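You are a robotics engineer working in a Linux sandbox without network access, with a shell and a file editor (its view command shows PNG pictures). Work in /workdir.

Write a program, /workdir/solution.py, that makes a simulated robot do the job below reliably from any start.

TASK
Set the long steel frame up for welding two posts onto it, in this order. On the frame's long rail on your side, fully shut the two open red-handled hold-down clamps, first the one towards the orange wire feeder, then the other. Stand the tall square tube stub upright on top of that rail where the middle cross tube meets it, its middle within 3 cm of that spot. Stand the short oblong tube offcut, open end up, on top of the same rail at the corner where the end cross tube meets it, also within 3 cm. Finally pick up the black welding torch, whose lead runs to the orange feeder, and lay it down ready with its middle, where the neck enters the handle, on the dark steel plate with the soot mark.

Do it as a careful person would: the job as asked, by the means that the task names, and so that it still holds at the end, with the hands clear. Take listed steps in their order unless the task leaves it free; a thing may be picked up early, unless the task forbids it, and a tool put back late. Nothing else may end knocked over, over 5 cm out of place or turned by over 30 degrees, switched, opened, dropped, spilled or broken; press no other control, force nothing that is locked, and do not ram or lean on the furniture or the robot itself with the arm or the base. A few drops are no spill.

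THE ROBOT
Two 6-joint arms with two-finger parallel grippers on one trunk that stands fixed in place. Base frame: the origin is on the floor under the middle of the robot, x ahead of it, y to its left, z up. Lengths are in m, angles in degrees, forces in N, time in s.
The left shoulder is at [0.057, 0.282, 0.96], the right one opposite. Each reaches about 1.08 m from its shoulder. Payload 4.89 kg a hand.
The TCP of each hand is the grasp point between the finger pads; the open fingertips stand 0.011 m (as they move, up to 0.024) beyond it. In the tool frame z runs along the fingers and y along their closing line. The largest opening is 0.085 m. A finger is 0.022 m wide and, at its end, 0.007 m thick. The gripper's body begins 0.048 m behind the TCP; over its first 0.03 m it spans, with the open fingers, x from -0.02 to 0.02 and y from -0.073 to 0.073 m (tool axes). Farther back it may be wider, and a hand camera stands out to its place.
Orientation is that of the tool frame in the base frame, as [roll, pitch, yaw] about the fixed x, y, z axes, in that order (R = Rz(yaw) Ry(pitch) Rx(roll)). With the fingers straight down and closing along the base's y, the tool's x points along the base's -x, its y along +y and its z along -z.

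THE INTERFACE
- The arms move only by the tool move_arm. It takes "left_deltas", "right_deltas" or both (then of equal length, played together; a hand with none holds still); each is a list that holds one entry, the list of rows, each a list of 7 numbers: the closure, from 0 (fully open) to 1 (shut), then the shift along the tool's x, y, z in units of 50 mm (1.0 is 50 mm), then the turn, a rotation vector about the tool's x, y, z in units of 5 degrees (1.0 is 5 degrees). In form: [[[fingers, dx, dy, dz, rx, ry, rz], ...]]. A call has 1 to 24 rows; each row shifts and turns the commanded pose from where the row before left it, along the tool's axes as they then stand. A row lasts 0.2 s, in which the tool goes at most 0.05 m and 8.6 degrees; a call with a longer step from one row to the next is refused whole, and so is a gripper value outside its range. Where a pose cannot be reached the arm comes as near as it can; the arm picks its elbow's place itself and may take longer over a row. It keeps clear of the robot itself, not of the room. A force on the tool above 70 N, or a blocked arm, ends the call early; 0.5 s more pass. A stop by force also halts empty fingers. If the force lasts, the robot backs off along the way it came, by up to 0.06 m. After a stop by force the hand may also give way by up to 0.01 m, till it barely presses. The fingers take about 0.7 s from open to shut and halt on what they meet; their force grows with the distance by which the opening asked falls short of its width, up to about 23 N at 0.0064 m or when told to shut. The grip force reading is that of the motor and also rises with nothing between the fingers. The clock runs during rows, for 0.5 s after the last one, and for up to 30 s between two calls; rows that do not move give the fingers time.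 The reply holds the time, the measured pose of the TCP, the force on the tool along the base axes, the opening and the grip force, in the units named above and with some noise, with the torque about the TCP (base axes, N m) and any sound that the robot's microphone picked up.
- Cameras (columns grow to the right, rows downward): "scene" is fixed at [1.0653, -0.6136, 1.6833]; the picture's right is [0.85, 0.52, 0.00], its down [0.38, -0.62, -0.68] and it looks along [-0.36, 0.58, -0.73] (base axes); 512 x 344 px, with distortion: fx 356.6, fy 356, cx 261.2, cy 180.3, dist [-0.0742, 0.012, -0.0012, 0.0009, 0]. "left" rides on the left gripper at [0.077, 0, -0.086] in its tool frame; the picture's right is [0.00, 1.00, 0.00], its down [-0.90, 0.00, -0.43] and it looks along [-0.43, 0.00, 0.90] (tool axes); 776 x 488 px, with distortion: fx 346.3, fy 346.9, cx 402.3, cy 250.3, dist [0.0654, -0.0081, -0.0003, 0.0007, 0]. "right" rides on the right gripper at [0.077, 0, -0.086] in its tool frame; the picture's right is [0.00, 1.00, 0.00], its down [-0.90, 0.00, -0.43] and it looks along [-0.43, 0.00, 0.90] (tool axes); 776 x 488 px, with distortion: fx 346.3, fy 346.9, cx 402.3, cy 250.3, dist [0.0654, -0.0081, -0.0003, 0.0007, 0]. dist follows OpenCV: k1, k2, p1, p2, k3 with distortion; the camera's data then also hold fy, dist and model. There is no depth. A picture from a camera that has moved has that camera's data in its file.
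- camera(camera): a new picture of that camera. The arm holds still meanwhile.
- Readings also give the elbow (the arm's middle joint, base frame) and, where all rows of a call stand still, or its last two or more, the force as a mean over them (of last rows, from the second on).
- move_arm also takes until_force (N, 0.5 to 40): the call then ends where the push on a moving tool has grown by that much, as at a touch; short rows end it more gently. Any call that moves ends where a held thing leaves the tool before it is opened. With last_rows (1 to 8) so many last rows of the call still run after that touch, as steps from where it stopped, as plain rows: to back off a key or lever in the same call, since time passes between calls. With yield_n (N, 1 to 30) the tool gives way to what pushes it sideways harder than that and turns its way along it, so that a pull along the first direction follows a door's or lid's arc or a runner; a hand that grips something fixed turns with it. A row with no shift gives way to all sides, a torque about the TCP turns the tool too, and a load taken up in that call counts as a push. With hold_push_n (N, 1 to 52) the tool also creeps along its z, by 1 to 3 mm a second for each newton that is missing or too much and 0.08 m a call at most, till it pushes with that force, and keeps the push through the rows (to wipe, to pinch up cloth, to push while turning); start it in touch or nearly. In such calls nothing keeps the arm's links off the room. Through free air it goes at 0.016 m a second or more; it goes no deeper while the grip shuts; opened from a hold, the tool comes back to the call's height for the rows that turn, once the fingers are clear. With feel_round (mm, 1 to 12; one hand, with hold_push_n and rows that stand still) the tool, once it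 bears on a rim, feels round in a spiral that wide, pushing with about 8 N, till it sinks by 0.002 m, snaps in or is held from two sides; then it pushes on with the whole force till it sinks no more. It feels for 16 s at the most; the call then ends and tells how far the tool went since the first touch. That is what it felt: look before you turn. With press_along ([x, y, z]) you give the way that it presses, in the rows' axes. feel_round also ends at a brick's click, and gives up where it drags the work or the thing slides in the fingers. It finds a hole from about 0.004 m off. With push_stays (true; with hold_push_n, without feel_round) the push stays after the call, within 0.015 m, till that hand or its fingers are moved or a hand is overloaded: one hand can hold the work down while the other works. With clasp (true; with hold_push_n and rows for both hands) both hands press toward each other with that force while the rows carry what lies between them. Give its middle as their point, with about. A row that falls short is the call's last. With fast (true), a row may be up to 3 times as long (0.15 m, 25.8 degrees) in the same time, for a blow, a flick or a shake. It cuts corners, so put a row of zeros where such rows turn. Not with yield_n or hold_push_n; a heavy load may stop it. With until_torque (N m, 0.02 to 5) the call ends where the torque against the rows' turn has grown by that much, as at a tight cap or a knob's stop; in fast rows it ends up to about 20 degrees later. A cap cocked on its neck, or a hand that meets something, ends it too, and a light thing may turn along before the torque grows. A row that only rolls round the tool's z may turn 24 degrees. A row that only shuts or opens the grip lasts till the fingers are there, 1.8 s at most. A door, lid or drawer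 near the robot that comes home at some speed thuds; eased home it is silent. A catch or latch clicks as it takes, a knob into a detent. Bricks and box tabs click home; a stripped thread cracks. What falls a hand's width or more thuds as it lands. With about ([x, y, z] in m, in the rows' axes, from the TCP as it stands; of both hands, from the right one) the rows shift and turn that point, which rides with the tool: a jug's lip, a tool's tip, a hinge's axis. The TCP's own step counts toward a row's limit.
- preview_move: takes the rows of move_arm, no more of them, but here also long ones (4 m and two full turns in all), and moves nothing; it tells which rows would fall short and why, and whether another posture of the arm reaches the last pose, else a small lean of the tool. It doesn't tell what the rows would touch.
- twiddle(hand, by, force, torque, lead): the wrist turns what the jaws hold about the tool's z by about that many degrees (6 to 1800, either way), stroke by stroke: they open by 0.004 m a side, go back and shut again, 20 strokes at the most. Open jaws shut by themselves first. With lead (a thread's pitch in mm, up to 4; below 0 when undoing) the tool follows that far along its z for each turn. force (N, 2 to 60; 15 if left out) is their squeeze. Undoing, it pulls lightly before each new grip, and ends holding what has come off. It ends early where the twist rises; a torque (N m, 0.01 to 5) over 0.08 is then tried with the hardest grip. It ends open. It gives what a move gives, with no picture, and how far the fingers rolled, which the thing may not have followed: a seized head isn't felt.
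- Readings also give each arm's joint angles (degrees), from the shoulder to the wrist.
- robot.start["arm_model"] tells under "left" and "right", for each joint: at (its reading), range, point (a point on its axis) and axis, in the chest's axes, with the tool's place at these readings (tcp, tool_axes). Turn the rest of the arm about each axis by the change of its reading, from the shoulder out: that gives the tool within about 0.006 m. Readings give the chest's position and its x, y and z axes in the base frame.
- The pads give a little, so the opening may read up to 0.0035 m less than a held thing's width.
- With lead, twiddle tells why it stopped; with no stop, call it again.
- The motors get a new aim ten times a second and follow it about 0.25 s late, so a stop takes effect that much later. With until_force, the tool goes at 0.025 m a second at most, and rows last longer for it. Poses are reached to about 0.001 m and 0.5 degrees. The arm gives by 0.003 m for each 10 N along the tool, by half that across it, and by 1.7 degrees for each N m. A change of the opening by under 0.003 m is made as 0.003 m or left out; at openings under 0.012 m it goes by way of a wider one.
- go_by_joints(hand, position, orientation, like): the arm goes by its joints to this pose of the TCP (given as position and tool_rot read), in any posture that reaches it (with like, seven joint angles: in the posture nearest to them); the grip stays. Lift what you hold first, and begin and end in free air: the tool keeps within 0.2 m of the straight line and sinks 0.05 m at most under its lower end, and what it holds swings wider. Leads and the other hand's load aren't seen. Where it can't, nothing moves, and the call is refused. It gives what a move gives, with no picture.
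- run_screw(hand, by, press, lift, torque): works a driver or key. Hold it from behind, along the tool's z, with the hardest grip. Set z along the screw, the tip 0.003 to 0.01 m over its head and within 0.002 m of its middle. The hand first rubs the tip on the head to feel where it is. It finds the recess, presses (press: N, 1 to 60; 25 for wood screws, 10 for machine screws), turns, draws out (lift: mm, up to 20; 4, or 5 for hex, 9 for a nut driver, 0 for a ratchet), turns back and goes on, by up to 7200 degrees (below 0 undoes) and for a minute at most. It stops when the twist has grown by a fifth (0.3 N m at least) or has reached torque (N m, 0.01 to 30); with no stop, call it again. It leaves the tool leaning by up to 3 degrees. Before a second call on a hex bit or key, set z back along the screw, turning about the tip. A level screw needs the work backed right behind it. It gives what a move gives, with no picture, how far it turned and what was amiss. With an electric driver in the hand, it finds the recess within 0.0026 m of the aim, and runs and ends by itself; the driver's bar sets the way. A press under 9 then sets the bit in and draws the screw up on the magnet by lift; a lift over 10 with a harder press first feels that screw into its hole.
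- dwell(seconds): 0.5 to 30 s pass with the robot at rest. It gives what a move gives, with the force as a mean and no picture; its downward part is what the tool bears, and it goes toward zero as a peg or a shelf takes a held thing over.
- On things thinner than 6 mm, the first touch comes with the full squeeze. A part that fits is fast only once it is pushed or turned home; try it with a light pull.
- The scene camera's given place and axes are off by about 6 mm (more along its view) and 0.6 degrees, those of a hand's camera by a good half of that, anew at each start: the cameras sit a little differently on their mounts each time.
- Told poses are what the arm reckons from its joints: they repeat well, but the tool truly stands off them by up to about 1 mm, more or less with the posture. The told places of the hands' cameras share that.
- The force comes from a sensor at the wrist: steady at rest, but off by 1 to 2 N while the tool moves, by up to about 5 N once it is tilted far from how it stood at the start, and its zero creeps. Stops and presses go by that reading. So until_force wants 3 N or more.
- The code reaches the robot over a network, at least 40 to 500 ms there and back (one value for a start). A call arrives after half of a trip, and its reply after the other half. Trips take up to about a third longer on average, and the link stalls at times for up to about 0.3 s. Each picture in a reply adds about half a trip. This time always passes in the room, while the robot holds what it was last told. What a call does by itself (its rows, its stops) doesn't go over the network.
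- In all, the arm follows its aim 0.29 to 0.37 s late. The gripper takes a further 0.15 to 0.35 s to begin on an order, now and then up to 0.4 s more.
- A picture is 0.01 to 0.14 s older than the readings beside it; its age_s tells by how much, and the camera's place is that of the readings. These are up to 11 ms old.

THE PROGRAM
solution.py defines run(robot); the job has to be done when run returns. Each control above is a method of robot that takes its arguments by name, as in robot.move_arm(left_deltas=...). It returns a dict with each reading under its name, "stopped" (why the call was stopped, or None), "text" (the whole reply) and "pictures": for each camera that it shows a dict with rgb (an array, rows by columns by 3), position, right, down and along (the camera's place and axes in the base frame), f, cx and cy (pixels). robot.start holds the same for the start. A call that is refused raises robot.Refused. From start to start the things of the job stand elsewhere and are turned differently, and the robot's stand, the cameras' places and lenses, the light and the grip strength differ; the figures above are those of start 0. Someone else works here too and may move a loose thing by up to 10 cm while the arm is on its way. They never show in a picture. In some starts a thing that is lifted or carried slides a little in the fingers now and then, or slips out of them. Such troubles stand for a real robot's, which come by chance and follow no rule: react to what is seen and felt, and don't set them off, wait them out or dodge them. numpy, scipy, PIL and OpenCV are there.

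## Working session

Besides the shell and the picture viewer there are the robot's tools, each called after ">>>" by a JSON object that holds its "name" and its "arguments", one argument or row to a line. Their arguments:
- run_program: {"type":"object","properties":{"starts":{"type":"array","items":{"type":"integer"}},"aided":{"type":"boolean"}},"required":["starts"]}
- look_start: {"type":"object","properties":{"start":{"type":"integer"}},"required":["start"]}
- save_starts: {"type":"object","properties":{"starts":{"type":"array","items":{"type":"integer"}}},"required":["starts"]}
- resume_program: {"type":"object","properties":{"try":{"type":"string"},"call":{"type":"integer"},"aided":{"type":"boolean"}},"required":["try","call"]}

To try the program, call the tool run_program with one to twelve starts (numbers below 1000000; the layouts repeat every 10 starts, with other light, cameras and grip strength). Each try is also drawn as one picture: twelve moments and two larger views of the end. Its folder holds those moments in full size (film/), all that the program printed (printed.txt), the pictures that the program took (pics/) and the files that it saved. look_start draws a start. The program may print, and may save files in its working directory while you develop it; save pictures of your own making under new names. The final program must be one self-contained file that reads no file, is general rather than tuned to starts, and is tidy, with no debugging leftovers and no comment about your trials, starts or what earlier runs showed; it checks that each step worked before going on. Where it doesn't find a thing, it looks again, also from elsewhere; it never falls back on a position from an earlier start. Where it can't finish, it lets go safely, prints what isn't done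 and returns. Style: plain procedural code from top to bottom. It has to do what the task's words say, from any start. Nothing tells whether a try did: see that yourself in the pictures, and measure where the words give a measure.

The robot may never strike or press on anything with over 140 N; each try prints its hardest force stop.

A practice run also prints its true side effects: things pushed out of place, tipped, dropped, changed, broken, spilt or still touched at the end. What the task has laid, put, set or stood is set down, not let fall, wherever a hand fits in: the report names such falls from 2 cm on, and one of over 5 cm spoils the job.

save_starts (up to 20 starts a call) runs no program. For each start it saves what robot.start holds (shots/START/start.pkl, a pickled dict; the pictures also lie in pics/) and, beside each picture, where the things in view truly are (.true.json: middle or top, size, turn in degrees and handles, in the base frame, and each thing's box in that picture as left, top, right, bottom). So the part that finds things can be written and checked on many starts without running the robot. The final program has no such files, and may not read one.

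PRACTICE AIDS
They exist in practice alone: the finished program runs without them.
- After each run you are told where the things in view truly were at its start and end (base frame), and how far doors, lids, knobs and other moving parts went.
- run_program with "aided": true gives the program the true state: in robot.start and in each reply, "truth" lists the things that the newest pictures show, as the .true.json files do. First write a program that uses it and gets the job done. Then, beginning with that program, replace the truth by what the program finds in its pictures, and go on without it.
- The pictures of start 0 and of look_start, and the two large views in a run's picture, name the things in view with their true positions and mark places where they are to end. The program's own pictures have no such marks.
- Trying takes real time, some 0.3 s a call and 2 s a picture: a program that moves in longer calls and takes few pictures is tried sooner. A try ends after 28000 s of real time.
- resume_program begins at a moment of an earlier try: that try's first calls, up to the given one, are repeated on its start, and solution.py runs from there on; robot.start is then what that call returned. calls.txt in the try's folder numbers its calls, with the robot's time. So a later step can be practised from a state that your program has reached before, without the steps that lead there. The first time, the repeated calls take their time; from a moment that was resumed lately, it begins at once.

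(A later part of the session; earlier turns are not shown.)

>>> {"name": "run_program", "arguments": {
  "starts": [210,311,412,513,614,715,816,917,1018,1119,1220,1321]
}}

```text
start 210: the program ran to its end; ended at 410 s after 152 calls; force stops 1, the hardest at 70 N; side effects: stub tipped; picture: runs/017_start210/film.png
truly, at the start (base frame, m): plain rail near clamp middle [0.807, 0.197, 0.984], turned to 62.0 degrees (shut 0.0, open 62.0); plain rail far clamp middle [0.811, -0.284, 0.984], turned to 62.0 degrees (shut 0.0, open 62.0); square tube stub middle [0.653, -0.445, 0.8], turned 85.0 degrees; part-welded steel frame middle [0.999, -0.256, 0.91], turned 180.0 degrees; tube offcut middle [0.656, -0.139, 0.777], turned -135.0 degrees; black welding torch middle [0.707, 0.364, 0.773], turned 44.0 degrees; wide test plate middle [0.716, 0.01, 0.762], turned -115.0 degrees; plain rail far clamp bar middle [0.84, -0.284, 0.996], turned to 90.0 degrees (shut 0.0, open 90.0); new gas nozzle middle [0.45, 0.665, 0.8], turned 180.0 degrees; nozzle peg middle [0.45, 0.665, 0.78], turned 180.0 degrees
truly, at the end (base frame, m): plain rail near clamp middle [0.787, 0.197, 0.962], turned to -0.0 degrees (shut 0.0, open 62.0); plain rail far clamp middle [0.791, -0.284, 0.962], turned to -0.0 degrees (shut 0.0, open 62.0); square tube stub middle [0.834, -0.168, 0.775], turned -9.0 degrees; part-welded steel frame middle [0.999, -0.256, 0.91], turned 180.0 degrees; tube offcut middle [0.656, -0.139, 0.777], turned -135.0 degrees; black welding torch middle [0.707, 0.364, 0.773], turned 44.0 degrees; wide test plate middle [0.716, 0.01, 0.762], turned -115.0 degrees
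truly, parts that move: plain rail near clamp turns from 0 (shut) to 62 (open) degrees: 62 at the start, -0 to 62 on the way, -0 at the end; plain rail far clamp turns from 0 (shut) to 62 (open) degrees: 62 at the start, -0 to 62 on the way, -0 at the end; plain rail far clamp bar turns from 0 (shut) to 90 (open) degrees: 90 at the start, 0 to 90 on the way, 0 at the end; plain rail near clamp bar turns from 0 (shut) to 90 (open) degrees: 90 at the start, 0 to 90 on the way, 0 at the end; cross tube clamp bar turns from 0 (shut) to 90 (open) degrees: 0 at the start, 0 to 0 on the way, 0 at the end; cross tube clamp turns from 0 (shut) to 62 (open) degrees: -0 at the start, -0 to -0 on the way, -0 at the end; end tube clamp turns from 0 (shut) to 62 (open) degrees: -0 at the start, -0 to -0 on the way, -0 at the end; end tube clamp bar turns from 0 (shut) to 90 (open) degrees: 0 at the start, 0 to 0 on the way, 0 at the end
Not done: stand the stub; stand the offcut; lay the torch

start 311: the program ran to its end; ended at 362 s after 150 calls; force stops 2, the hardest at 70 N; side effects: none; picture: runs/017_start311/film.png
truly, at the start (base frame, m): plain rail near clamp middle [0.807, 0.197, 0.984], turned to 62.0 degrees (shut 0.0, open 62.0); plain rail far clamp middle [0.811, -0.284, 0.984], turned to 62.0 degrees (shut 0.0, open 62.0); square tube stub middle [0.617, -0.602, 0.8], turned 18.0 degrees; part-welded steel frame middle [0.999, -0.256, 0.91], turned 180.0 degrees; tube offcut middle [0.742, -0.128, 0.777], turned 165.0 degrees; black welding torch middle [0.707, 0.364, 0.773], turned 44.0 degrees; wide test plate middle [0.74, 0.019, 0.762], turned -60.0 degrees; orange wire feeder volts dial middle [0.368, 0.742, 0.94], turned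 to -0.0 degrees (shut -50.0, open 55.0); orange wire feeder trigger mode switch middle [0.368, 0.74, 0.872], turned to -35.0 degrees (shut -35.0, open 35.0); orange wire feeder wire speed dial middle [0.368, 0.837, 0.94], turned to -0.0 degrees (shut -50.0, open 55.0); new gas nozzle middle [0.45, 0.665, 0.8], turned 180.0 degrees; plain rail far clamp bar middle [0.84, -0.284, 0.996], turned to 90.0 degrees (shut 0.0, open 90.0); nozzle peg middle [0.45, 0.665, 0.78], turned 180.0 degrees
truly, at the end (base frame, m): plain rail near clamp middle [0.787, 0.197, 0.962], turned to -0.0 degrees (shut 0.0, open 62.0); plain rail far clamp middle [0.791, -0.284, 0.962], turned to -0.0 degrees (shut 0.0, open 62.0); square tube stub middle [0.898, -0.049, 0.98], turned 90.0 degrees; part-welded steel frame middle [0.999, -0.256, 0.91], turned 180.0 degrees; tube offcut middle [0.897, 0.468, 0.957], turned 179.0 degrees; black welding torch middle [0.773, 0.044, 0.772], turned 48.0 degrees; wide test plate middle [0.74, 0.019, 0.762], turned -60.0 degrees
truly, parts that move: plain rail near clamp turns from 0 (shut) to 62 (open) degrees: 62 at the start, -0 to 62 on the way, -0 at the end; plain rail far clamp turns from 0 (shut) to 62 (open) degrees: 62 at the start, -0 to 62 on the way, -0 at the end; orange wire feeder volts dial turns from -50 (shut) to 55 (open) degrees: -0 at the start, -0 to -0 on the way, -0 at the end; orange wire feeder trigger mode switch turns from -35 (shut) to 35 (open) degrees: -35 at the start, -35 to -35 on the way, -35 at the end; orange wire feeder wire speed dial turns from -50 (shut) to 55 (open) degrees: -0 at the start, -0 to -0 on the way, -0 at the end; plain rail far clamp bar turns from 0 (shut) to 90 (open) degrees: 90 at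 the start, 0 to 90 on the way, 0 at the end; plain rail near clamp bar turns from 0 (shut) to 90 (open) degrees: 90 at the start, 0 to 90 on the way, 0 at the end; cross tube clamp bar turns from 0 (shut) to 90 (open) degrees: 0 at the start, 0 to 0 on the way, 0 at the end
All steps are done.

start 412: the program ran to its end; ended at 381 s after 152 calls; force stops 1, the hardest at 70 N; side effects: none; picture: runs/017_start412/film.png
truly, at the start (base frame, m): plain rail near clamp middle [0.907, 0.147, 0.984], turned to 62.0 degrees (shut 0.0, open 62.0); plain rail far clamp middle [0.911, -0.334, 0.984], turned to 62.0 degrees (shut 0.0, open 62.0); square tube stub middle [0.838, -0.648, 0.8], turned -131.0 degrees; part-welded steel frame middle [1.099, -0.306, 0.91], turned 180.0 degrees; tube offcut middle [0.822, -0.241, 0.777], turned 71.0 degrees; black welding torch middle [0.807, 0.314, 0.773], turned 44.0 degrees; wide test plate middle [0.776, -0.017, 0.762], turned 161.0 degrees; orange wire feeder volts dial middle [0.468, 0.692, 0.94], turned to -0.0 degrees (shut -50.0, open 55.0); orange wire feeder wire speed dial middle [0.468, 0.787, 0.94], turned to -0.0 degrees (shut -50.0, open 55.0); orange wire feeder trigger mode switch middle [0.468, 0.69, 0.872], turned to -35.0 degrees (shut -35.0, open 35.0); orange wire feeder inch key middle [0.462, 0.753, 0.875], slid to -0.0 (shut 0.0, open 0.004); orange wire feeder gas test key middle [0.462, 0.801, 0.875], slid to -0.0 (shut 0.0, open 0.004); orange wire feeder door middle [0.232, 0.848, 0.919], turned to 0.0 degrees (shut 0.0, open 100.0)
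truly, at the end (base frame, m): plain rail near clamp middle [0.887, 0.147, 0.962], turned to -0.0 degrees (shut 0.0, open 62.0); plain rail far clamp middle [0.891, -0.334, 0.962], turned to -0.0 degrees (shut 0.0, open 62.0); square tube stub middle [0.996, -0.1, 0.98], turned -90.0 degrees; part-welded steel frame middle [1.099, -0.306, 0.91], turned 180.0 degrees; tube offcut middle [0.997, 0.418, 0.957], turned 90.0 degrees; black welding torch middle [0.808, 0.004, 0.772], turned 45.0 degrees; wide test plate middle [0.776, -0.017, 0.762], turned 161.0 degrees; orange wire feeder volts dial middle [0.468, 0.692, 0.94], turned to -0.0 degrees (shut -50.0, open 55.0); orange wire feeder wire speed dial middle [0.468, 0.787, 0.94], turned to -0.0 degrees (shut -50.0, open 55.0); orange wire feeder trigger mode switch middle [0.468, 0.69, 0.872], turned to -35.0 degrees (shut -35.0, open 35.0)
truly, parts that move: plain rail near clamp turns from 0 (shut) to 62 (open) degrees: 62 at the start, -0 to 62 on the way, -0 at the end; plain rail far clamp turns from 0 (shut) to 62 (open) degrees: 62 at the start, -0 to 62 on the way, -0 at the end; orange wire feeder volts dial turns from -50 (shut) to 55 (open) degrees: -0 at the start, -0 to -0 on the way, -0 at the end; orange wire feeder wire speed dial turns from -50 (shut) to 55 (open) degrees: -0 at the start, -0 to -0 on the way, -0 at the end; orange wire feeder trigger mode switch turns from -35 (shut) to 35 (open) degrees: -35 at the start, -35 to -35 on the way, -35 at the end; orange wire feeder inch key slides from 0 (shut) to 4 (open) mm: -0 at the start, -0 to -0 on the way, -0 at the end; orange wire feeder gas test key slides from 0 (shut) to 4 (open) mm: -0 at the start, -0 to -0 on the way, -0 at the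 end; orange wire feeder door turns from 0 (shut) to 100 (open) degrees: 0 at the start, 0 to 0 on the way, 0 at the end
All steps are done.

start 513: the program ran to its end; ended at 433 s after 152 calls; force stops 1, the hardest at 70 N; side effects: none; picture: runs/017_start513/film.png
truly, at the start (base frame, m): plain rail near clamp middle [0.857, 0.197, 0.984], turned to 62.0 degrees (shut 0.0, open 62.0); plain rail far clamp middle [0.861, -0.284, 0.984], turned to 62.0 degrees (shut 0.0, open 62.0); square tube stub middle [0.753, -0.175, 0.8], turned 19.0 degrees; part-welded steel frame middle [1.049, -0.255, 0.91], turned -180.0 degrees; tube offcut middle [0.727, -0.239, 0.777], turned 87.0 degrees; black welding torch middle [0.757, 0.364, 0.773], turned 44.0 degrees; wide test plate middle [0.75, -0.038, 0.762], turned -66.0 degrees; orange wire feeder volts dial middle [0.417, 0.742, 0.94], turned to -0.0 degrees (shut -50.0, open 55.0); orange wire feeder wire speed dial middle [0.417, 0.838, 0.94], turned to -0.0 degrees (shut -50.0, open 55.0); orange wire feeder trigger mode switch middle [0.417, 0.74, 0.872], turned to -35.0 degrees (shut -35.0, open 35.0); plain rail far clamp bar middle [0.891, -0.284, 0.996], turned to 90.0 degrees (shut 0.0, open 90.0); new gas nozzle middle [0.5, 0.665, 0.8], turned -180.0 degrees
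truly, at the end (base frame, m): plain rail near clamp middle [0.837, 0.197, 0.962], turned to -0.0 degrees (shut 0.0, open 62.0); plain rail far clamp middle [0.841, -0.284, 0.962], turned to -0.0 degrees (shut 0.0, open 62.0); square tube stub middle [0.947, -0.049, 0.98], turned 90.0 degrees; part-welded steel frame middle [1.049, -0.256, 0.91], turned -180.0 degrees; tube offcut middle [0.943, 0.469, 0.957], turned 90.0 degrees; black welding torch middle [0.78, -0.014, 0.772], turned 47.0 degrees; wide test plate middle [0.75, -0.038, 0.762], turned -66.0 degrees; orange wire feeder volts dial middle [0.417, 0.742, 0.94], turned to -0.0 degrees (shut -50.0, open 55.0); orange wire feeder trigger mode switch middle [0.417, 0.74, 0.872], turned to -35.0 degrees (shut -35.0, open 35.0)
truly, parts that move: plain rail near clamp turns from 0 (shut) to 62 (open) degrees: 62 at the start, -0 to 62 on the way, -0 at the end; plain rail far clamp turns from 0 (shut) to 62 (open) degrees: 62 at the start, -0 to 62 on the way, -0 at the end; orange wire feeder volts dial turns from -50 (shut) to 55 (open) degrees: -0 at the start, -0 to -0 on the way, -0 at the end; orange wire feeder wire speed dial turns from -50 (shut) to 55 (open) degrees: -0 at the start, -0 to -0 on the way, -0 at the end; orange wire feeder trigger mode switch turns from -35 (shut) to 35 (open) degrees: -35 at the start, -35 to -35 on the way, -35 at the end; plain rail far clamp bar turns from 0 (shut) to 90 (open) degrees: 90 at the start, 0 to 90 on the way, 0 at the end; plain rail near clamp bar turns from 0 (shut) to 90 (open) degrees: 90 at the start, 0 to 90 on the way, 0 at the end; cross tube clamp bar turns from 0 (shut) to 90 (open) degrees: 0 at the start, 0 to 0 on the way, 0 at the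 end
All steps are done.

start 614: the program ran to its end; ended at 404 s after 151 calls; force stops 2, the hardest at 70 N; side effects: none; picture: runs/017_start614/film.png
truly, at the start (base frame, m): plain rail near clamp middle [0.857, 0.197, 0.984], turned to 62.0 degrees (shut 0.0, open 62.0); plain rail far clamp middle [0.861, -0.284, 0.984], turned to 62.0 degrees (shut 0.0, open 62.0); square tube stub middle [0.792, -0.466, 0.8], turned -62.0 degrees; part-welded steel frame middle [1.049, -0.256, 0.91], turned 180.0 degrees; tube offcut middle [0.758, -0.151, 0.777], turned -58.0 degrees; black welding torch middle [0.757, 0.364, 0.773], turned 44.0 degrees; wide test plate middle [0.784, 0.002, 0.762], turned 177.0 degrees; orange wire feeder volts dial middle [0.418, 0.742, 0.94], turned to -0.0 degrees (shut -50.0, open 55.0); orange wire feeder wire speed dial middle [0.418, 0.837, 0.94], turned to -0.0 degrees (shut -50.0, open 55.0); plain rail far clamp bar middle [0.89, -0.284, 0.996], turned to 90.0 degrees (shut 0.0, open 90.0); new gas nozzle middle [0.5, 0.665, 0.8], turned 180.0 degrees
truly, at the end (base frame, m): plain rail near clamp middle [0.837, 0.197, 0.962], turned to -0.0 degrees (shut 0.0, open 62.0); plain rail far clamp middle [0.841, -0.284, 0.962], turned to -0.0 degrees (shut 0.0, open 62.0); square tube stub middle [0.945, -0.048, 0.98], turned -90.0 degrees; part-welded steel frame middle [1.049, -0.256, 0.91], turned 180.0 degrees; tube offcut middle [0.945, 0.468, 0.957], turned -90.0 degrees; black welding torch middle [0.814, 0.022, 0.772], turned 47.0 degrees; wide test plate middle [0.784, 0.002, 0.762], turned 177.0 degrees; orange wire feeder volts dial middle [0.418, 0.742, 0.94], turned to -0.0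 degrees (shut -50.0, open 55.0)
truly, parts that move: plain rail near clamp turns from 0 (shut) to 62 (open) degrees: 62 at the start, -0 to 62 on the way, -0 at the end; plain rail far clamp turns from 0 (shut) to 62 (open) degrees: 62 at the start, -0 to 62 on the way, -0 at the end; orange wire feeder volts dial turns from -50 (shut) to 55 (open) degrees: -0 at the start, -0 to -0 on the way, -0 at the end; orange wire feeder wire speed dial turns from -50 (shut) to 55 (open) degrees: -0 at the start, -0 to -0 on the way, -0 at the end; plain rail far clamp bar turns from 0 (shut) to 90 (open) degrees: 90 at the start, 0 to 90 on the way, 0 at the end; plain rail near clamp bar turns from 0 (shut) to 90 (open) degrees: 90 at the start, 0 to 90 on the way, 0 at the end; cross tube clamp bar turns from 0 (shut) to 90 (open) degrees: 0 at the start, 0 to 0 on the way, 0 at the end; end tube clamp turns from 0 (shut) to 62 (open) degrees: -0 at the start, -0 to -0 on the way, -0 at the end
All steps are done.

start 715: the program ran to its end; ended at 438 s after 171 calls; force stops 0; side effects: none; picture: runs/017_start715/film.png
truly, at the start (base frame, m): plain rail near clamp middle [0.907, 0.197, 0.984], turned to 62.0 degrees (shut 0.0, open 62.0); plain rail far clamp middle [0.911, -0.284, 0.984], turned to 62.0 degrees (shut 0.0, open 62.0); square tube stub middle [0.832, -0.284, 0.8], turned -71.0 degrees; part-welded steel frame middle [1.099, -0.256, 0.91], turned 180.0 degrees; tube offcut middle [0.759, -0.165, 0.777], turned -131.0 degrees; black welding torch middle [0.807, 0.364, 0.773], turned 44.0 degrees; wide test plate middle [0.815, 0.031, 0.762], turned -177.0 degrees
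truly, at the end (base frame, m): plain rail near clamp middle [0.887, 0.197, 0.962], turned to -0.0 degrees (shut 0.0, open 62.0); plain rail far clamp middle [0.891, -0.284, 0.962], turned to -0.0 degrees (shut 0.0, open 62.0); square tube stub middle [0.995, -0.05, 0.98], turned -91.0 degrees; part-welded steel frame middle [1.099, -0.256, 0.91], turned 180.0 degrees; tube offcut middle [0.998, 0.466, 0.957], turned -90.0 degrees; black welding torch middle [0.843, 0.052, 0.772], turned 47.0 degrees; wide test plate middle [0.815, 0.031, 0.762], turned -177.0 degrees; orange wire feeder volts dial middle [0.468, 0.742, 0.94], turned to -0.0 degrees (shut -50.0, open 55.0); orange wire feeder trigger mode switch middle [0.468, 0.74, 0.872], turned to -35.0 degrees (shut -35.0, open 35.0)
truly, parts that move: plain rail near clamp turns from 0 (shut) to 62 (open) degrees: 62 at the start, -0 to 62 on the way, -0 at the end; plain rail far clamp turns from 0 (shut) to 62 (open) degrees: 62 at the start, -0 to 62 on the way, -0 at the end; plain rail near clamp bar turns from 0 (shut) to 90 (open) degrees: 90 at the start, 0 to 90 on the way, 0 at the end; plain rail far clamp bar turns from 0 (shut) to 90 (open) degrees: 90 at the start, 0 to 90 on the way, 0 at the end; orange wire feeder volts dial turns from -50 (shut) to 55 (open) degrees: -0 at the start, -0 to -0 on the way, -0 at the end; orange wire feeder trigger mode switch turns from -35 (shut) to 35 (open) degrees: -35 at the start, -35 to -35 on the way, -35 at the end; end tube clamp turns from 0 (shut) to 62 (open) degrees: -0 at the start, -0 to -0 on the way, -0 at the end; end tube clamp bar turns from 0 (shut) to 90 (open) degrees: 0 at the start, 0 to 0 on the way, 0 at the end
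All steps are done.

start 816: the program ran to its end; ended at 488 s after 180 calls; force stops 2, the hardest at 70 N; side effects: none; picture: runs/017_start816/film.png
truly, at the start (base frame, m): plain rail near clamp middle [0.807, 0.197, 0.984], turned to 62.0 degrees (shut 0.0, open 62.0); plain rail far clamp middle [0.811, -0.284, 0.984], turned to 62.0 degrees (shut 0.0, open 62.0); square tube stub middle [0.616, -0.447, 0.8], turned 148.0 degrees; part-welded steel frame middle [0.999, -0.256, 0.91], turned 180.0 degrees; tube offcut middle [0.737, -0.152, 0.777], turned -99.0 degrees; black welding torch middle [0.707, 0.364, 0.773], turned 44.0 degrees; wide test plate middle [0.745, -0.032, 0.762], turned -115.0 degrees; plain rail far clamp bar middle [0.84, -0.284, 0.996], turned to 90.0 degrees (shut 0.0, open 90.0)
truly, at the end (base frame, m): plain rail near clamp middle [0.787, 0.197, 0.962], turned to -0.0 degrees (shut 0.0, open 62.0); plain rail far clamp middle [0.791, -0.284, 0.962], turned to -0.0 degrees (shut 0.0, open 62.0); square tube stub middle [0.9, -0.049, 0.98], turned 90.0 degrees; part-welded steel frame middle [0.999, -0.256, 0.91], turned 180.0 degrees; tube offcut middle [0.896, 0.468, 0.957], turned -90.0 degrees; black welding torch middle [0.776, -0.01, 0.772], turned 47.0 degrees; wide test plate middle [0.745, -0.032, 0.762], turned -115.0 degrees; orange wire feeder volts dial middle [0.368, 0.742, 0.94], turned to -0.0 degrees (shut -50.0, open 55.0)
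truly, parts that move: plain rail near clamp turns from 0 (shut) to 62 (open) degrees: 62 at the start, -0 to 62 on the way, -0 at the end; plain rail far clamp turns from 0 (shut) to 62 (open) degrees: 62 at the start, -0 to 62 on the way, -0 at the end; plain rail far clamp bar turns from 0 (shut) to 90 (open) degrees: 90 at the start, 0 to 90 on the way, 0 at the end; plain rail near clamp bar turns from 0 (shut) to 90 (open) degrees: 90 at the start, 0 to 90 on the way, 0 at the end; cross tube clamp bar turns from 0 (shut) to 90 (open) degrees: 0 at the start, 0 to 0 on the way, 0 at the end; cross tube clamp turns from 0 (shut) to 62 (open) degrees: -0 at the start, -0 to -0 on the way, -0 at the end; end tube clamp turns from 0 (shut) to 62 (open) degrees: -0 at the start, -0 to -0 on the way, -0 at the end; end tube clamp bar turns from 0 (shut) to 90 (open) degrees: 0 at the start, 0 to 0 on the way, 0 at the end
All steps are done.

start 917: the program ran to its end; ended at 358 s after 151 calls; force stops 1, the hardest at 70 N; side effects: none; picture: runs/017_start917/film.png
truly, at the start (base frame, m): plain rail near clamp middle [0.807, 0.197, 0.984], turned to 62.0 degrees (shut 0.0, open 62.0); plain rail far clamp middle [0.811, -0.284, 0.984], turned to 62.0 degrees (shut 0.0, open 62.0); square tube stub middle [0.697, -0.483, 0.8], turned -98.0 degrees; part-welded steel frame middle [0.999, -0.255, 0.91], turned -180.0 degrees; tube offcut middle [0.655, -0.188, 0.777], turned -154.0 degrees; black welding torch middle [0.707, 0.364, 0.773], turned 44.0 degrees; wide test plate middle [0.758, -0.156, 0.762], turned -99.0 degrees; plain rail near clamp bar middle [0.837, 0.197, 0.996], turned to 90.0 degrees (shut 0.0, open 90.0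); plain rail far clamp bar middle [0.841, -0.284, 0.996], turned to 90.0 degrees (shut 0.0, open 90.0)
truly, at the end (base frame, m): plain rail near clamp middle [0.787, 0.197, 0.962], turned to -0.0 degrees (shut 0.0, open 62.0); plain rail far clamp middle [0.791, -0.284, 0.962], turned to -0.0 degrees (shut 0.0, open 62.0); square tube stub middle [0.897, -0.049, 0.98], turned -90.0 degrees; part-welded steel frame middle [0.999, -0.256, 0.91], turned -180.0 degrees; tube offcut middle [0.896, 0.467, 0.957], turned -90.0 degrees; black welding torch middle [0.792, -0.147, 0.772], turned 39.0 degrees; wide test plate middle [0.758, -0.156, 0.762], turned -99.0 degrees; orange wire feeder volts dial middle [0.367, 0.742, 0.94], turned to -0.0 degrees (shut -50.0, open 55.0)
truly, parts that move: plain rail near clamp turns from 0 (shut) to 62 (open) degrees: 62 at the start, -0 to 62 on the way, -0 at the end; plain rail far clamp turns from 0 (shut) to 62 (open) degrees: 62 at the start, -0 to 62 on the way, -0 at the end; plain rail near clamp bar turns from 0 (shut) to 90 (open) degrees: 90 at the start, 0 to 90 on the way, 0 at the end; plain rail far clamp bar turns from 0 (shut) to 90 (open) degrees: 90 at the start, 0 to 90 on the way, 0 at the end; cross tube clamp bar turns from 0 (shut) to 90 (open) degrees: 0 at the start, 0 to 0 on the way, 0 at the end; cross tube clamp turns from 0 (shut) to 62 (open) degrees: -0 at the start, -0 to -0 on the way, -0 at the end; end tube clamp turns from 0 (shut) to 62 (open) degrees: -0 at the start, -0 to -0 on the way, -0 at the end; end tube clamp bar turns from 0 (shut) to 90 (open) degrees: 0 at the start, 0 to 0 on the way, 0 at the end
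All steps are done.

start 1018: the program ran to its end; ended at 365 s after 150 calls; force stops 1, the hardest at 70 N; side effects: none; picture: runs/017_start1018/film.png
truly, at the start (base frame, m): plain rail near clamp middle [0.907, 0.197, 0.984], turned to 62.0 degrees (shut 0.0, open 62.0); plain rail far clamp middle [0.911, -0.284, 0.984], turned to 62.0 degrees (shut 0.0, open 62.0); square tube stub middle [0.823, -0.361, 0.8], turned 97.0 degrees; part-welded steel frame middle [1.099, -0.256, 0.91], turned 180.0 degrees; tube offcut middle [0.834, -0.148, 0.777], turned 117.0 degrees; black welding torch middle [0.807, 0.364, 0.773], turned 44.0 degrees; wide test plate middle [0.825, 0.077, 0.762], turned 0.0 degrees
truly, at the end (base frame, m): plain rail near clamp middle [0.887, 0.197, 0.962], turned to -0.0 degrees (shut 0.0, open 62.0); plain rail far clamp middle [0.891, -0.284, 0.962], turned to -0.0 degrees (shut 0.0, open 62.0); square tube stub middle [0.995, -0.046, 0.98], turned 90.0 degrees; part-welded steel frame middle [1.099, -0.256, 0.91], turned 180.0 degrees; tube offcut middle [0.995, 0.47, 0.957], turned 180.0 degrees; black welding torch middle [0.854, 0.101, 0.772], turned 47.0 degrees; wide test plate middle [0.825, 0.077, 0.762], turned 0.0 degrees; orange wire feeder volts dial middle [0.468, 0.742, 0.94], turned to -0.0 degrees (shut -50.0, open 55.0); orange wire feeder trigger mode switch middle [0.468, 0.74, 0.872], turned to -35.0 degrees (shut -35.0, open 35.0)
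truly, parts that move: plain rail near clamp turns from 0 (shut) to 62 (open) degrees: 62 at the start, -0 to 62 on the way, -0 at the end; plain rail far clamp turns from 0 (shut) to 62 (open) degrees: 62 at the start, -0 to 62 on the way, -0 at the end; plain rail near clamp bar turns from 0 (shut) to 90 (open) degrees: 90 at the start, 0 to 90 on the way, 0 at the end; plain rail far clamp bar turns from 0 (shut) to 90 (open) degrees: 90 at the start, 0 to 90 on the way, 0 at the end; orange wire feeder volts dial turns from -50 (shut) to 55 (open) degrees: -0 at the start, -0 to -0 on the way, -0 at the end; orange wire feeder trigger mode switch turns from -35 (shut) to 35 (open) degrees: -35 at the start, -35 to -35 on the way, -35 at the end; end tube clamp turns from 0 (shut) to 62 (open) degrees: -0 at the start, -0 to -0 on the way, -0 at the end; end tube clamp bar turns from 0 (shut) to 90 (open) degrees: 0 at the start, 0 to 0 on the way, 0 at the end
All steps are done.

start 1119: the program ran to its end; ended at 453 s after 176 calls; force stops 0; side effects: none; picture: runs/017_start1119/film.png
truly, at the start (base frame, m): plain rail near clamp middle [0.857, 0.197, 0.984], turned to 62.0 degrees (shut 0.0, open 62.0); plain rail far clamp middle [0.861, -0.284, 0.984], turned to 62.0 degrees (shut 0.0, open 62.0); square tube stub middle [0.786, -0.339, 0.8], turned -63.0 degrees; part-welded steel frame middle [1.049, -0.256, 0.91], turned 180.0 degrees; tube offcut middle [0.81, -0.13, 0.777], turned 131.0 degrees; black welding torch middle [0.757, 0.364, 0.773], turned 44.0 degrees; wide test plate middle [0.689, -0.002, 0.762], turned -85.0 degrees; plain rail near clamp bar middle [0.887, 0.197, 0.996], turned to 90.0 degrees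 (shut 0.0, open 90.0); plain rail far clamp bar middle [0.89, -0.284, 0.996], turned to 90.0 degrees (shut 0.0, open 90.0)
truly, at the end (base frame, m): plain rail near clamp middle [0.837, 0.197, 0.962], turned to -0.0 degrees (shut 0.0, open 62.0); plain rail far clamp middle [0.841, -0.284, 0.962], turned to -0.0 degrees (shut 0.0, open 62.0); square tube stub middle [0.944, -0.047, 0.98], turned -90.0 degrees; part-welded steel frame middle [1.049, -0.256, 0.91], turned 180.0 degrees; tube offcut middle [0.946, 0.471, 0.957], turned -180.0 degrees; black welding torch middle [0.718, 0.021, 0.772], turned 45.0 degrees; wide test plate middle [0.689, -0.002, 0.762], turned -85.0 degrees; orange wire feeder volts dial middle [0.418, 0.742, 0.94], turned to -0.0 degrees (shut -50.0, open 55.0); orange wire feeder trigger mode switch middle [0.418, 0.74, 0.872], turned to -35.0 degrees (shut -35.0, open 35.0)
truly, parts that move: plain rail near clamp turns from 0 (shut) to 62 (open) degrees: 62 at the start, -0 to 62 on the way, -0 at the end; plain rail far clamp turns from 0 (shut) to 62 (open) degrees: 62 at the start, -0 to 62 on the way, -0 at the end; plain rail near clamp bar turns from 0 (shut) to 90 (open) degrees: 90 at the start, 0 to 90 on the way, 0 at the end; plain rail far clamp bar turns from 0 (shut) to 90 (open) degrees: 90 at the start, 0 to 90 on the way, 0 at the end; cross tube clamp bar turns from 0 (shut) to 90 (open) degrees: 0 at the start, 0 to 0 on the way, 0 at the end; end tube clamp turns from 0 (shut) to 62 (open) degrees: -0 at the start, -0 to -0 on the way, -0 at the end; orange wire feeder volts dial turns from -50 (shut) to 55 (open) degrees: -0 at the start, -0 to -0 on the way, -0 at the end; orange wire feeder trigger mode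 switch turns from -35 (shut) to 35 (open) degrees: -35 at the start, -35 to -35 on the way, -35 at the end
All steps are done.

start 1220: the program ran to its end; ended at 422 s after 152 calls; force stops 0; side effects: none; picture: runs/017_start1220/film.png
truly, at the start (base frame, m): plain rail near clamp middle [0.807, 0.197, 0.984], turned to 62.0 degrees (shut 0.0, open 62.0); plain rail far clamp middle [0.811, -0.284, 0.984], turned to 62.0 degrees (shut 0.0, open 62.0); square tube stub middle [0.653, -0.445, 0.8], turned 85.0 degrees; part-welded steel frame middle [0.999, -0.256, 0.91], turned 180.0 degrees; tube offcut middle [0.656, -0.139, 0.777], turned -135.0 degrees; black welding torch middle [0.707, 0.364, 0.773], turned 44.0 degrees; wide test plate middle [0.716, 0.01, 0.762], turned -115.0 degrees; plain rail near clamp bar middle [0.837, 0.197, 0.996], turned to 90.0 degrees (shut 0.0, open 90.0); plain rail far clamp bar middle [0.84, -0.284, 0.996], turned to 90.0 degrees (shut 0.0, open 90.0)
truly, at the end (base frame, m): plain rail near clamp middle [0.787, 0.197, 0.962], turned to -0.0 degrees (shut 0.0, open 62.0); plain rail far clamp middle [0.791, -0.284, 0.962], turned to -0.0 degrees (shut 0.0, open 62.0); square tube stub middle [0.895, -0.049, 0.98], turned 90.0 degrees; part-welded steel frame middle [0.999, -0.256, 0.91], turned 180.0 degrees; tube offcut middle [0.897, 0.467, 0.957], turned -91.0 degrees; black welding torch middle [0.746, 0.032, 0.772], turned 47.0 degrees; wide test plate middle [0.716, 0.01, 0.762], turned -115.0 degrees; orange wire feeder volts dial middle [0.368, 0.742, 0.94], turned to -0.0 degrees (shut -50.0, open 55.0)
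truly, parts that move: plain rail near clamp turns from 0 (shut) to 62 (open) degrees: 62 at the start, -0 to 62 on the way, -0 at the end; plain rail far clamp turns from 0 (shut) to 62 (open) degrees: 62 at the start, -0 to 62 on the way, -0 at the end; plain rail near clamp bar turns from 0 (shut) to 90 (open) degrees: 90 at the start, 0 to 90 on the way, 0 at the end; plain rail far clamp bar turns from 0 (shut) to 90 (open) degrees: 90 at the start, 0 to 90 on the way, 0 at the end; cross tube clamp bar turns from 0 (shut) to 90 (open) degrees: 0 at the start, 0 to 0 on the way, 0 at the end; cross tube clamp turns from 0 (shut) to 62 (open) degrees: -0 at the start, -0 to -0 on the way, -0 at the end; end tube clamp turns from 0 (shut) to 62 (open) degrees: -0 at the start, -0 to -0 on the way, -0 at the end; end tube clamp bar turns from 0 (shut) to 90 (open) degrees: 0 at the start, 0 to 0 on the way, 0 at the end
All steps are done.

start 1321: the program ran to its end; ended at 380 s after 150 calls; force stops 1, the hardest at 70 N; side effects: none; picture: runs/017_start1321/film.png
truly, at the start (base frame, m): plain rail near clamp middle [0.807, 0.197, 0.984], turned to 62.0 degrees (shut 0.0, open 62.0); plain rail far clamp middle [0.811, -0.284, 0.984], turned to 62.0 degrees (shut 0.0, open 62.0); square tube stub middle [0.617, -0.602, 0.8], turned 18.0 degrees; part-welded steel frame middle [0.999, -0.255, 0.91], turned -180.0 degrees; tube offcut middle [0.742, -0.128, 0.777], turned 165.0 degrees; black welding torch middle [0.707, 0.364, 0.773], turned 44.0 degrees; wide test plate middle [0.74, 0.019, 0.762], turned -60.0 degrees; orange wire feeder volts dial middle [0.367, 0.742, 0.94], turned to -0.0 degrees (shut -50.0, open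 55.0); orange wire feeder wire speed dial middle [0.367, 0.838, 0.94], turned to -0.0 degrees (shut -50.0, open 55.0); new gas nozzle middle [0.45, 0.665, 0.8], turned -180.0 degrees; plain rail far clamp bar middle [0.841, -0.284, 0.996], turned to 90.0 degrees (shut 0.0, open 90.0); nozzle peg middle [0.45, 0.665, 0.78], turned -180.0 degrees
truly, at the end (base frame, m): plain rail near clamp middle [0.787, 0.197, 0.962], turned to -0.0 degrees (shut 0.0, open 62.0); plain rail far clamp middle [0.791, -0.284, 0.962], turned to -0.0 degrees (shut 0.0, open 62.0); square tube stub middle [0.893, -0.049, 0.98], turned 90.0 degrees; part-welded steel frame middle [0.999, -0.256, 0.91], turned -180.0 degrees; tube offcut middle [0.895, 0.469, 0.957], turned 180.0 degrees; black welding torch middle [0.769, 0.043, 0.772], turned 48.0 degrees; wide test plate middle [0.74, 0.019, 0.762], turned -60.0 degrees; orange wire feeder volts dial middle [0.367, 0.742, 0.94], turned to -0.0 degrees (shut -50.0, open 55.0)
truly, parts that move: plain rail near clamp turns from 0 (shut) to 62 (open) degrees: 62 at the start, -0 to 62 on the way, -0 at the end; plain rail far clamp turns from 0 (shut) to 62 (open) degrees: 62 at the start, -0 to 62 on the way, -0 at the end; orange wire feeder volts dial turns from -50 (shut) to 55 (open) degrees: -0 at the start, -0 to -0 on the way, -0 at the end; orange wire feeder wire speed dial turns from -50 (shut) to 55 (open) degrees: -0 at the start, -0 to -0 on the way, -0 at the end; plain rail far clamp bar turns from 0 (shut) to 90 (open) degrees: 90 at the start, 0 to 90 on the way, 0 at the end; plain rail near clamp bar turns from 0 (shut) to 90 (open) degrees: 90 at the start, 0 to 90 on the way, 0 at the end; cross tube clamp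 bar turns from 0 (shut) to 90 (open) degrees: 0 at the start, 0 to 0 on the way, 0 at the end; cross tube clamp turns from 0 (shut) to 62 (open) degrees: -0 at the start, -0 to -0 on the way, -0 at the end
All steps are done.
```

View /workdir/runs/017_start210/film.png

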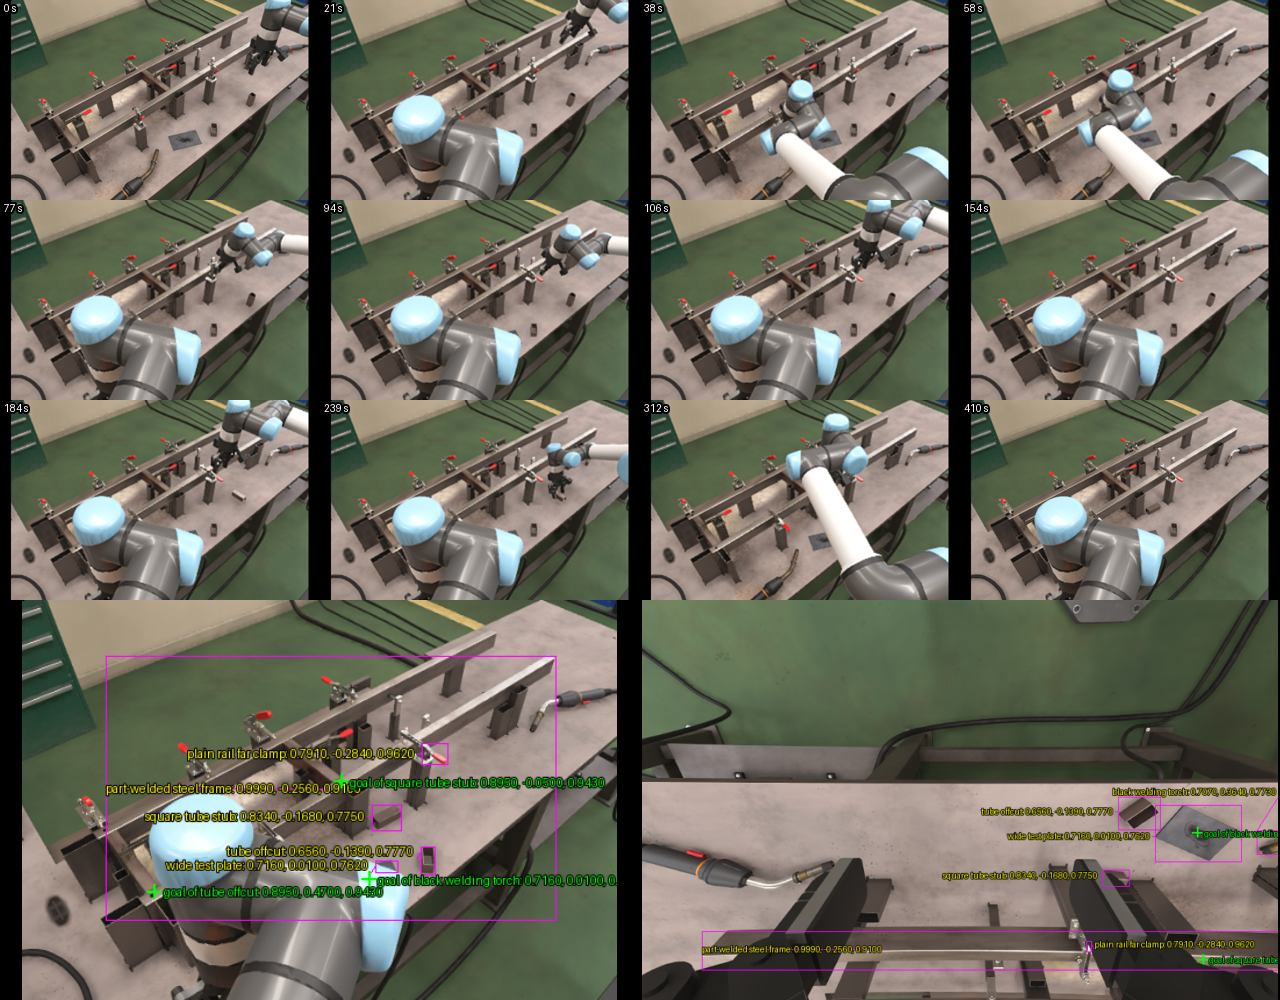

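```bash
cd /workdir; cp solution.py solution_v016.py; for d in runs/017_start*; do echo "$d $(awk '{printf "%s", ($4=="camera")?"C":(($4=="dwell")?"D":".")} END{print ""}' $d/calls.txt | cut -c50-)"; done; sed -n 68,152p runs/017_start210/calls.txt | tr '\n' ';'; ls runs/017_start210/pics | grep png | tr '\n' ' '; cat build.sh; cat rp.py; cat src/z_trace.py; cat ed.py; ls
```

```text
runs/017_start1018 ..CC..C.C.C..C.C.C...C.C.C..C...C.C..C...C.C.C..C....C.C..C..C.C.C..C.C.C..C.C.C........C.C.C..C.C.C.
runs/017_start1119 ....CC..C.C.C..C.C.C...C.C.C..C...C.C..C...C.C.C..C....C.C..C..C.C.C..C.C.C..C.C.C..D...C.C.C..C.C.C..C.C.C.......C.C.C..C.C.C.
runs/017_start1220 ...CC..C.C.C..C.C.C...C.C.C..C...C.C..C....C.C.C..C....C.C..C..C.C.C..C.C.C..C.C.C........C.C.C..C.C.C.
runs/017_start1321 ..CC..C.C.C..C.C.C...C.C.C..C...C.C..C...C.C.C..C....C.C..C..C.C.C..C.C.C..C.C.C........C.C.C..C.C.C.
runs/017_start210 ..CC..C.C.C..C.C.C...C.C.C..C.D....C.C.C..C.C.C...C.C.C..C.D....C.C.C..C.C.C.C.C.C..C.C.C.C.C.C..C.C.C.
runs/017_start311 ..CC..C.C.C..C.C.C...C.C.C..C...C.C..C...C.C.C..C....C.C..C..C.C.C..C.C.C..C.C.C........C.C.C..C.C.C.
runs/017_start412 ...CC..C.C.C..C.C.C...C.C.C..C...C.C..C.....C.C.C..C....C.C..C..C.C.C..C.C.C..C.C.C.......C.C.C..C.C.C.
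runs/017_start513 ...CC..C.C.C..C.C.C...C.C.C..C..C.C..C.....C.C.C..C....C.C..C..C.C.C..C.C.C..C.C.C........C.C.C..C.C.C.
runs/017_start614 ..CC..C.C.C..C.C.C...C.C.C..C...C.C..C....C.C.C..C....C.C..C..C.C.C..C.C.C..C.C.C........C.C.C..C.C.C.
runs/017_start715 ....CC..C.C.C..C.C.C...C.C.C..C..C.C..C....C...C.C.C..C.C.C...C.C.C..C....C.C..C..C.C.C..C.C.C..C.C.C........C.C.C..C.C.C.
runs/017_start816 ..CC..C.C.C..C.C.C...C.C.C..C.D....C.C.C..C.C.C...C.C.C..C...C.C..C....C.C.C..C....C.C..C..C.C.C..C.C.C..C.C.C........C.C.C..C.C.C.
runs/017_start917 ..CC..C.C.C..C.C.C...C.C.C..C...C.C..C....C.C.C..C....C.C..C..C.C.C..C.C.C..C.C.C........C.C.C..C.C.C.
68 154.0 s move_arm;69 155.3 s move_arm;70 158.6 s move_arm;71 158.7 s camera;72 163.0 s move_arm;73 163.1 s camera;74 167.2 s move_arm;75 167.3 s camera;76 169.8 s move_arm;77 171.6 s move_arm;78 171.7 s camera;79 175.5 s move_arm;80 177.1 s dwell;81 178.6 s move_arm;82 180.3 s move_arm;83 184.3 s move_arm;84 185.6 s move_arm;85 185.7 s camera;86 187.7 s move_arm;87 187.8 s camera;88 189.7 s move_arm;89 189.8 s camera;90 192.8 s move_arm;91 196.9 s move_arm;92 197.0 s camera;93 199.3 s move_arm;94 199.4 s camera;95 201.4 s move_arm;96 201.5 s camera;97 225.7 s move_arm;98 227.0 s move_arm;99 230.9 s move_arm;100 231.0 s camera;101 234.9 s move_arm;102 235.0 s camera;103 238.7 s move_arm;104 238.8 s camera;105 241.2 s move_arm;106 242.9 s move_arm;107 243.0 s camera;108 252.5 s move_arm;109 254.1 s dwell;110 255.6 s move_arm;111 257.5 s move_arm;112 260.8 s move_arm;113 262.5 s move_arm;114 262.6 s camera;115 264.6 s move_arm;116 264.7 s camera;117 266.8 s move_arm;118 266.9 s camera;119 269.9 s move_arm;120 274.2 s move_arm;121 274.3 s camera;122 276.3 s move_arm;123 276.4 s camera;124 278.4 s move_arm;125 278.5 s camera;126 312.3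 s move_arm;127 312.4 s camera;128 314.4 s move_arm;129 314.5 s camera;130 317.3 s move_arm;131 317.4 s camera;132 320.4 s move_arm;133 324.1 s move_arm;134 324.2 s camera;135 326.2 s move_arm;136 326.3 s camera;137 328.3 s move_arm;138 328.4 s camera;139 361.3 s move_arm;140 361.4 s camera;141 363.4 s move_arm;142 363.5 s camera;143 365.6 s move_arm;144 365.7 s camera;145 368.7 s move_arm;146 372.8 s move_arm;147 372.9 s camera;148 374.9 s move_arm;149 375.0 s camera;150 377.0 s move_arm;151 377.1 s camera;152 410.1 s move_arm;000_left.png 000_right.png 000_scene.png 004_left.png 006_left.png 010_right.png 013_right.png 019_left.png 039_left.png 040_left.png 047_right.png 068_right.png 069_right.png 073_right.png 075_right.png 078_right.png 082_left.png 084_left.png 086_left.png 091_right.png 094_right.png 096_right.png 099_right.png 108_right.png 110_right.png 112_right.png 116_left.png 118_left.png 120_left.png 125_right.png 127_right.png 130_right.png 133_right.png 141_right.png 143_right.png 146_right.png 149_left.png 151_left.png 153_left.png 156_left.png 158_left.png 160_left.png 163_right.png 165_right.png 167_right.png 170_right.png 172_right.png 174_right.png 177_left.png 179_left.png 181_left.png cd /workdir; if [ "$1" = final ]; then cat src/p*.py > solution.py; else cat src/p*.py src/z_trace.py > solution.py; fi; python -c "import ast;ast.parse(open('solution.py').read())"; wc -l solution.py
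"""replay helper: pictures of a run with their readings"""
from dev import *
import json, os
from PIL import Image
def load(run):
    calls=pickle.load(open(f'/workdir/runs/{run}/calls.pkl','rb')); meta=calls[-1]; calls=calls[:-1]
    files=[f for f in sorted(glob.glob(f'/workdir/runs/{run}/pics/*.png'),key=lambda f:int(os.path.basename(f).split('_')[0])) if not os.path.basename(f).startswith('000')]
    assert len(files)==len(calls),(len(files),len(calls))
    return {c[0]:(f,c) for f,c in zip(files,calls)},meta
def cellof(rec,meta):
    f,c=rec
    return dict(reading=c[2],offsets=c[3],jig=c[4],things=dict(c[5]),closure={'left':0,'right':0},set_down=set(),lost={},**meta)
def viewof(rec,meta):
    f,c=rec; p=json.load(open(f[:-4]+'.json')); p['rgb']=np.array(Image.open(f).convert('RGB'))
    for k in ('position','right','down','along'): p[k]=np.array(p[k])
    return view_of(cellof(rec,meta),c[1],p)
if __name__=='__main__':
    import sys
    R,m=load(sys.argv[1]); ns=[int(a) for a in sys.argv[2:]]
    mont([R[n][0] for n in ns],'/workdir/v/a.png',2 if len(ns)<=4 else 3,1 if len(ns)<=4 else 0.67)


# ======== development tracing
import time as _time, pickle as _pickle
np.set_printoptions(precision=3, suppress=True, linewidth=250)
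_LOG, _DEPTH, _CALLS = [], [0], []
def _fmt(v):
        if 'robot' in v or 'rgb' in v or 'solid' in v: return ''
        return '{' + ' '.join(f'{k}:{_fmt(x)}' for k, x in v.items()) + '}'
    if isinstance(v, np.ndarray): return ('[' + ' '.join('%.3f' % x if abs(x) < 1.5 else '%.0f' % x for x in v) + ']') if v.ndim == 1 and len(v) < 10 else ''
    if isinstance(v, (list, tuple)): return '' if len(v) > 6 else '(' + ' '.join(s for s in map(_fmt, v) if s) + ')'
    if isinstance(v, (float, np.floating)): return '%.3f' % v
    return str(v)
def _trace(name, args=True):
    f = globals()[name]
    def g(*a, **k):
        i = len(_LOG); _LOG.append(''); _DEPTH[0] += 1; t = _time.process_time()
        head = ' ' * _DEPTH[0] + name + (' ' + _fmt(a)[1:-1] if args else '') + (_fmt(k) if k else '')
        _LOG[i] = head
        try: r = f(*a, **k)
        finally: _DEPTH[0] -= 1
        t = _time.process_time() - t
        _LOG[i] = head + ' -> ' + _fmt(r) + (' %.0fs' % t if t > 2 else '')
        if name == 'survey': _LOG[i] += _fmt(a[0]['things'])
        if name == 'true_up_camera': _LOG[i] += _fmt(a[0]['offsets'])
        return r
    globals()[name] = g
for _n in 'shut_clamp grip_seen_at swing_handle press_handle survey stand_tube seen_in_hand pick_tube set_tube_down lower_anywhere lay_torch pick_torch move_torch travel park plan_torch plan_tube'.split(): _trace(_n)
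for _n in 'find_jig search route move_tube true_up_camera depth_on_plate'.split()[:-1]: _trace(_n, False)
class _Robot:
    def __init__(s, r): s.r = r; s.start = r.start; s.Refused = r.Refused; s.n = 0
    def camera(s, camera):
        r = s.r.camera(camera=camera); s.n += 1
        tr = ' '.join('%s%s/%s/%s' % (t['name'].split()[-1], t['centre'], t['yaw'], t['tilt']) for t in r.get('truth', []) if t['name'].split()[-1] in ('stub', 'offcut', 'torch') and 'silver' not in t['name'])
        hp = hand_pose(_CELL[0], camera)
        near = [t for t in r.get('truth', []) if t['name'].split()[-1] in ('stub', 'offcut', 'torch') and np.linalg.norm(hp[:3] - t['centre']) < 0.17]
        tr = ' '.join('%s%s/%s/%s in hand %s' % (t['name'].split()[-1], t['centre'], t['yaw'], t['tilt'], _fmt(np.r_[to_local(hp, np.array(t['centre'])), hp[3:]])) for t in near)
        _LOG.append(' ' * _DEPTH[0] + f' #{s.n} PIC {camera} {tr}'); _CALLS.append((s.n, camera, _CELL[0]['reading'], {k: v.copy() for k, v in _CELL[0]['offsets'].items()}, _CELL[0]['jig'], dict(_CELL[0]['things']), r.get('truth'))); return r
    def dwell(s, **k):
        s.n += 1; return s.r.dwell(**k)
    def move_arm(s, **k):
        r = s.r.move_arm(**k); s.n += 1; h = 'left' if 'left_deltas' in k else 'right'
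        heard = [l for l in r['text'].split('\n') if l.startswith('heard')]
        _LOG.append(' ' * _DEPTH[0] + f" #{s.n} mv {h[0]} t{r['time']:.0f} {_fmt(np.array(r[h + '_position']))} z{r[h + '_position'][2]:.4f} F{r[h + '_wrist_force']} w{r[h + '_width']:.4f} {'uf%s' % k['until_force'] if 'until_force' in k else ''} {'STOP ' + r['stopped'][-75:] if r['stopped'] else ''} {heard or ''}")
        return r
_CELL, _read_start, _run = [None], read_start, run
def read_start(robot):
    _CELL[0] = _read_start(robot); return _CELL[0]
def run(robot):
    try: _run(_Robot(robot))
    finally:
        open('log.txt', 'w').write('\n'.join(_LOG))
        _pickle.dump([(c[0], c[1], {k: v for k, v in c[2].items() if k not in ('pictures', 'truth')}) + c[3:] for c in _CALLS] + [{k: _CELL[0][k] for k in ('mounts', 'bases')}], open('calls.pkl', 'wb'))
def sub(f,a,b,n=1):
    f='/workdir/src/'+f; s=open(f).read(); assert a in s,(f,a); open(f,'w').write(s.replace(a,b,n))
def func(f,name,new):
    import re
    f='/workdir/src/'+f; s=open(f).read(); a=s.index('def '+name+'('); m=re.search(r'\n\n\n(?=\S)|\n\n\n$|\Z',s[a:]); 
    open(f,'w').write(s[:a]+new.strip('\n')+(s[a+m.start():] or '\n\n\n'))
base_x.py
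build.sh
dev.py
ds.py
e.py
ed.py
kin.py
lg.sh
mont.py
pics
rp.py
runs
shots
sm.py
solution.py
solution_v016.py
src
start0
t.py
t_e2.py
t_ends.py
t_fing.py
t_fing2.py
t_fit.py
t_fit2.py
t_fit3.py
t_inhand.py
t_inhand2.py
t_inhand3.py
t_jig.py
t_ov.py
t_p.py
t_pick.py
t_plan.py
t_plan2.py
t_plan3.py
t_plan4.py
t_r.py
t_tube.py
t_v.py
t_var.py
tr.py
v
vis.py
```

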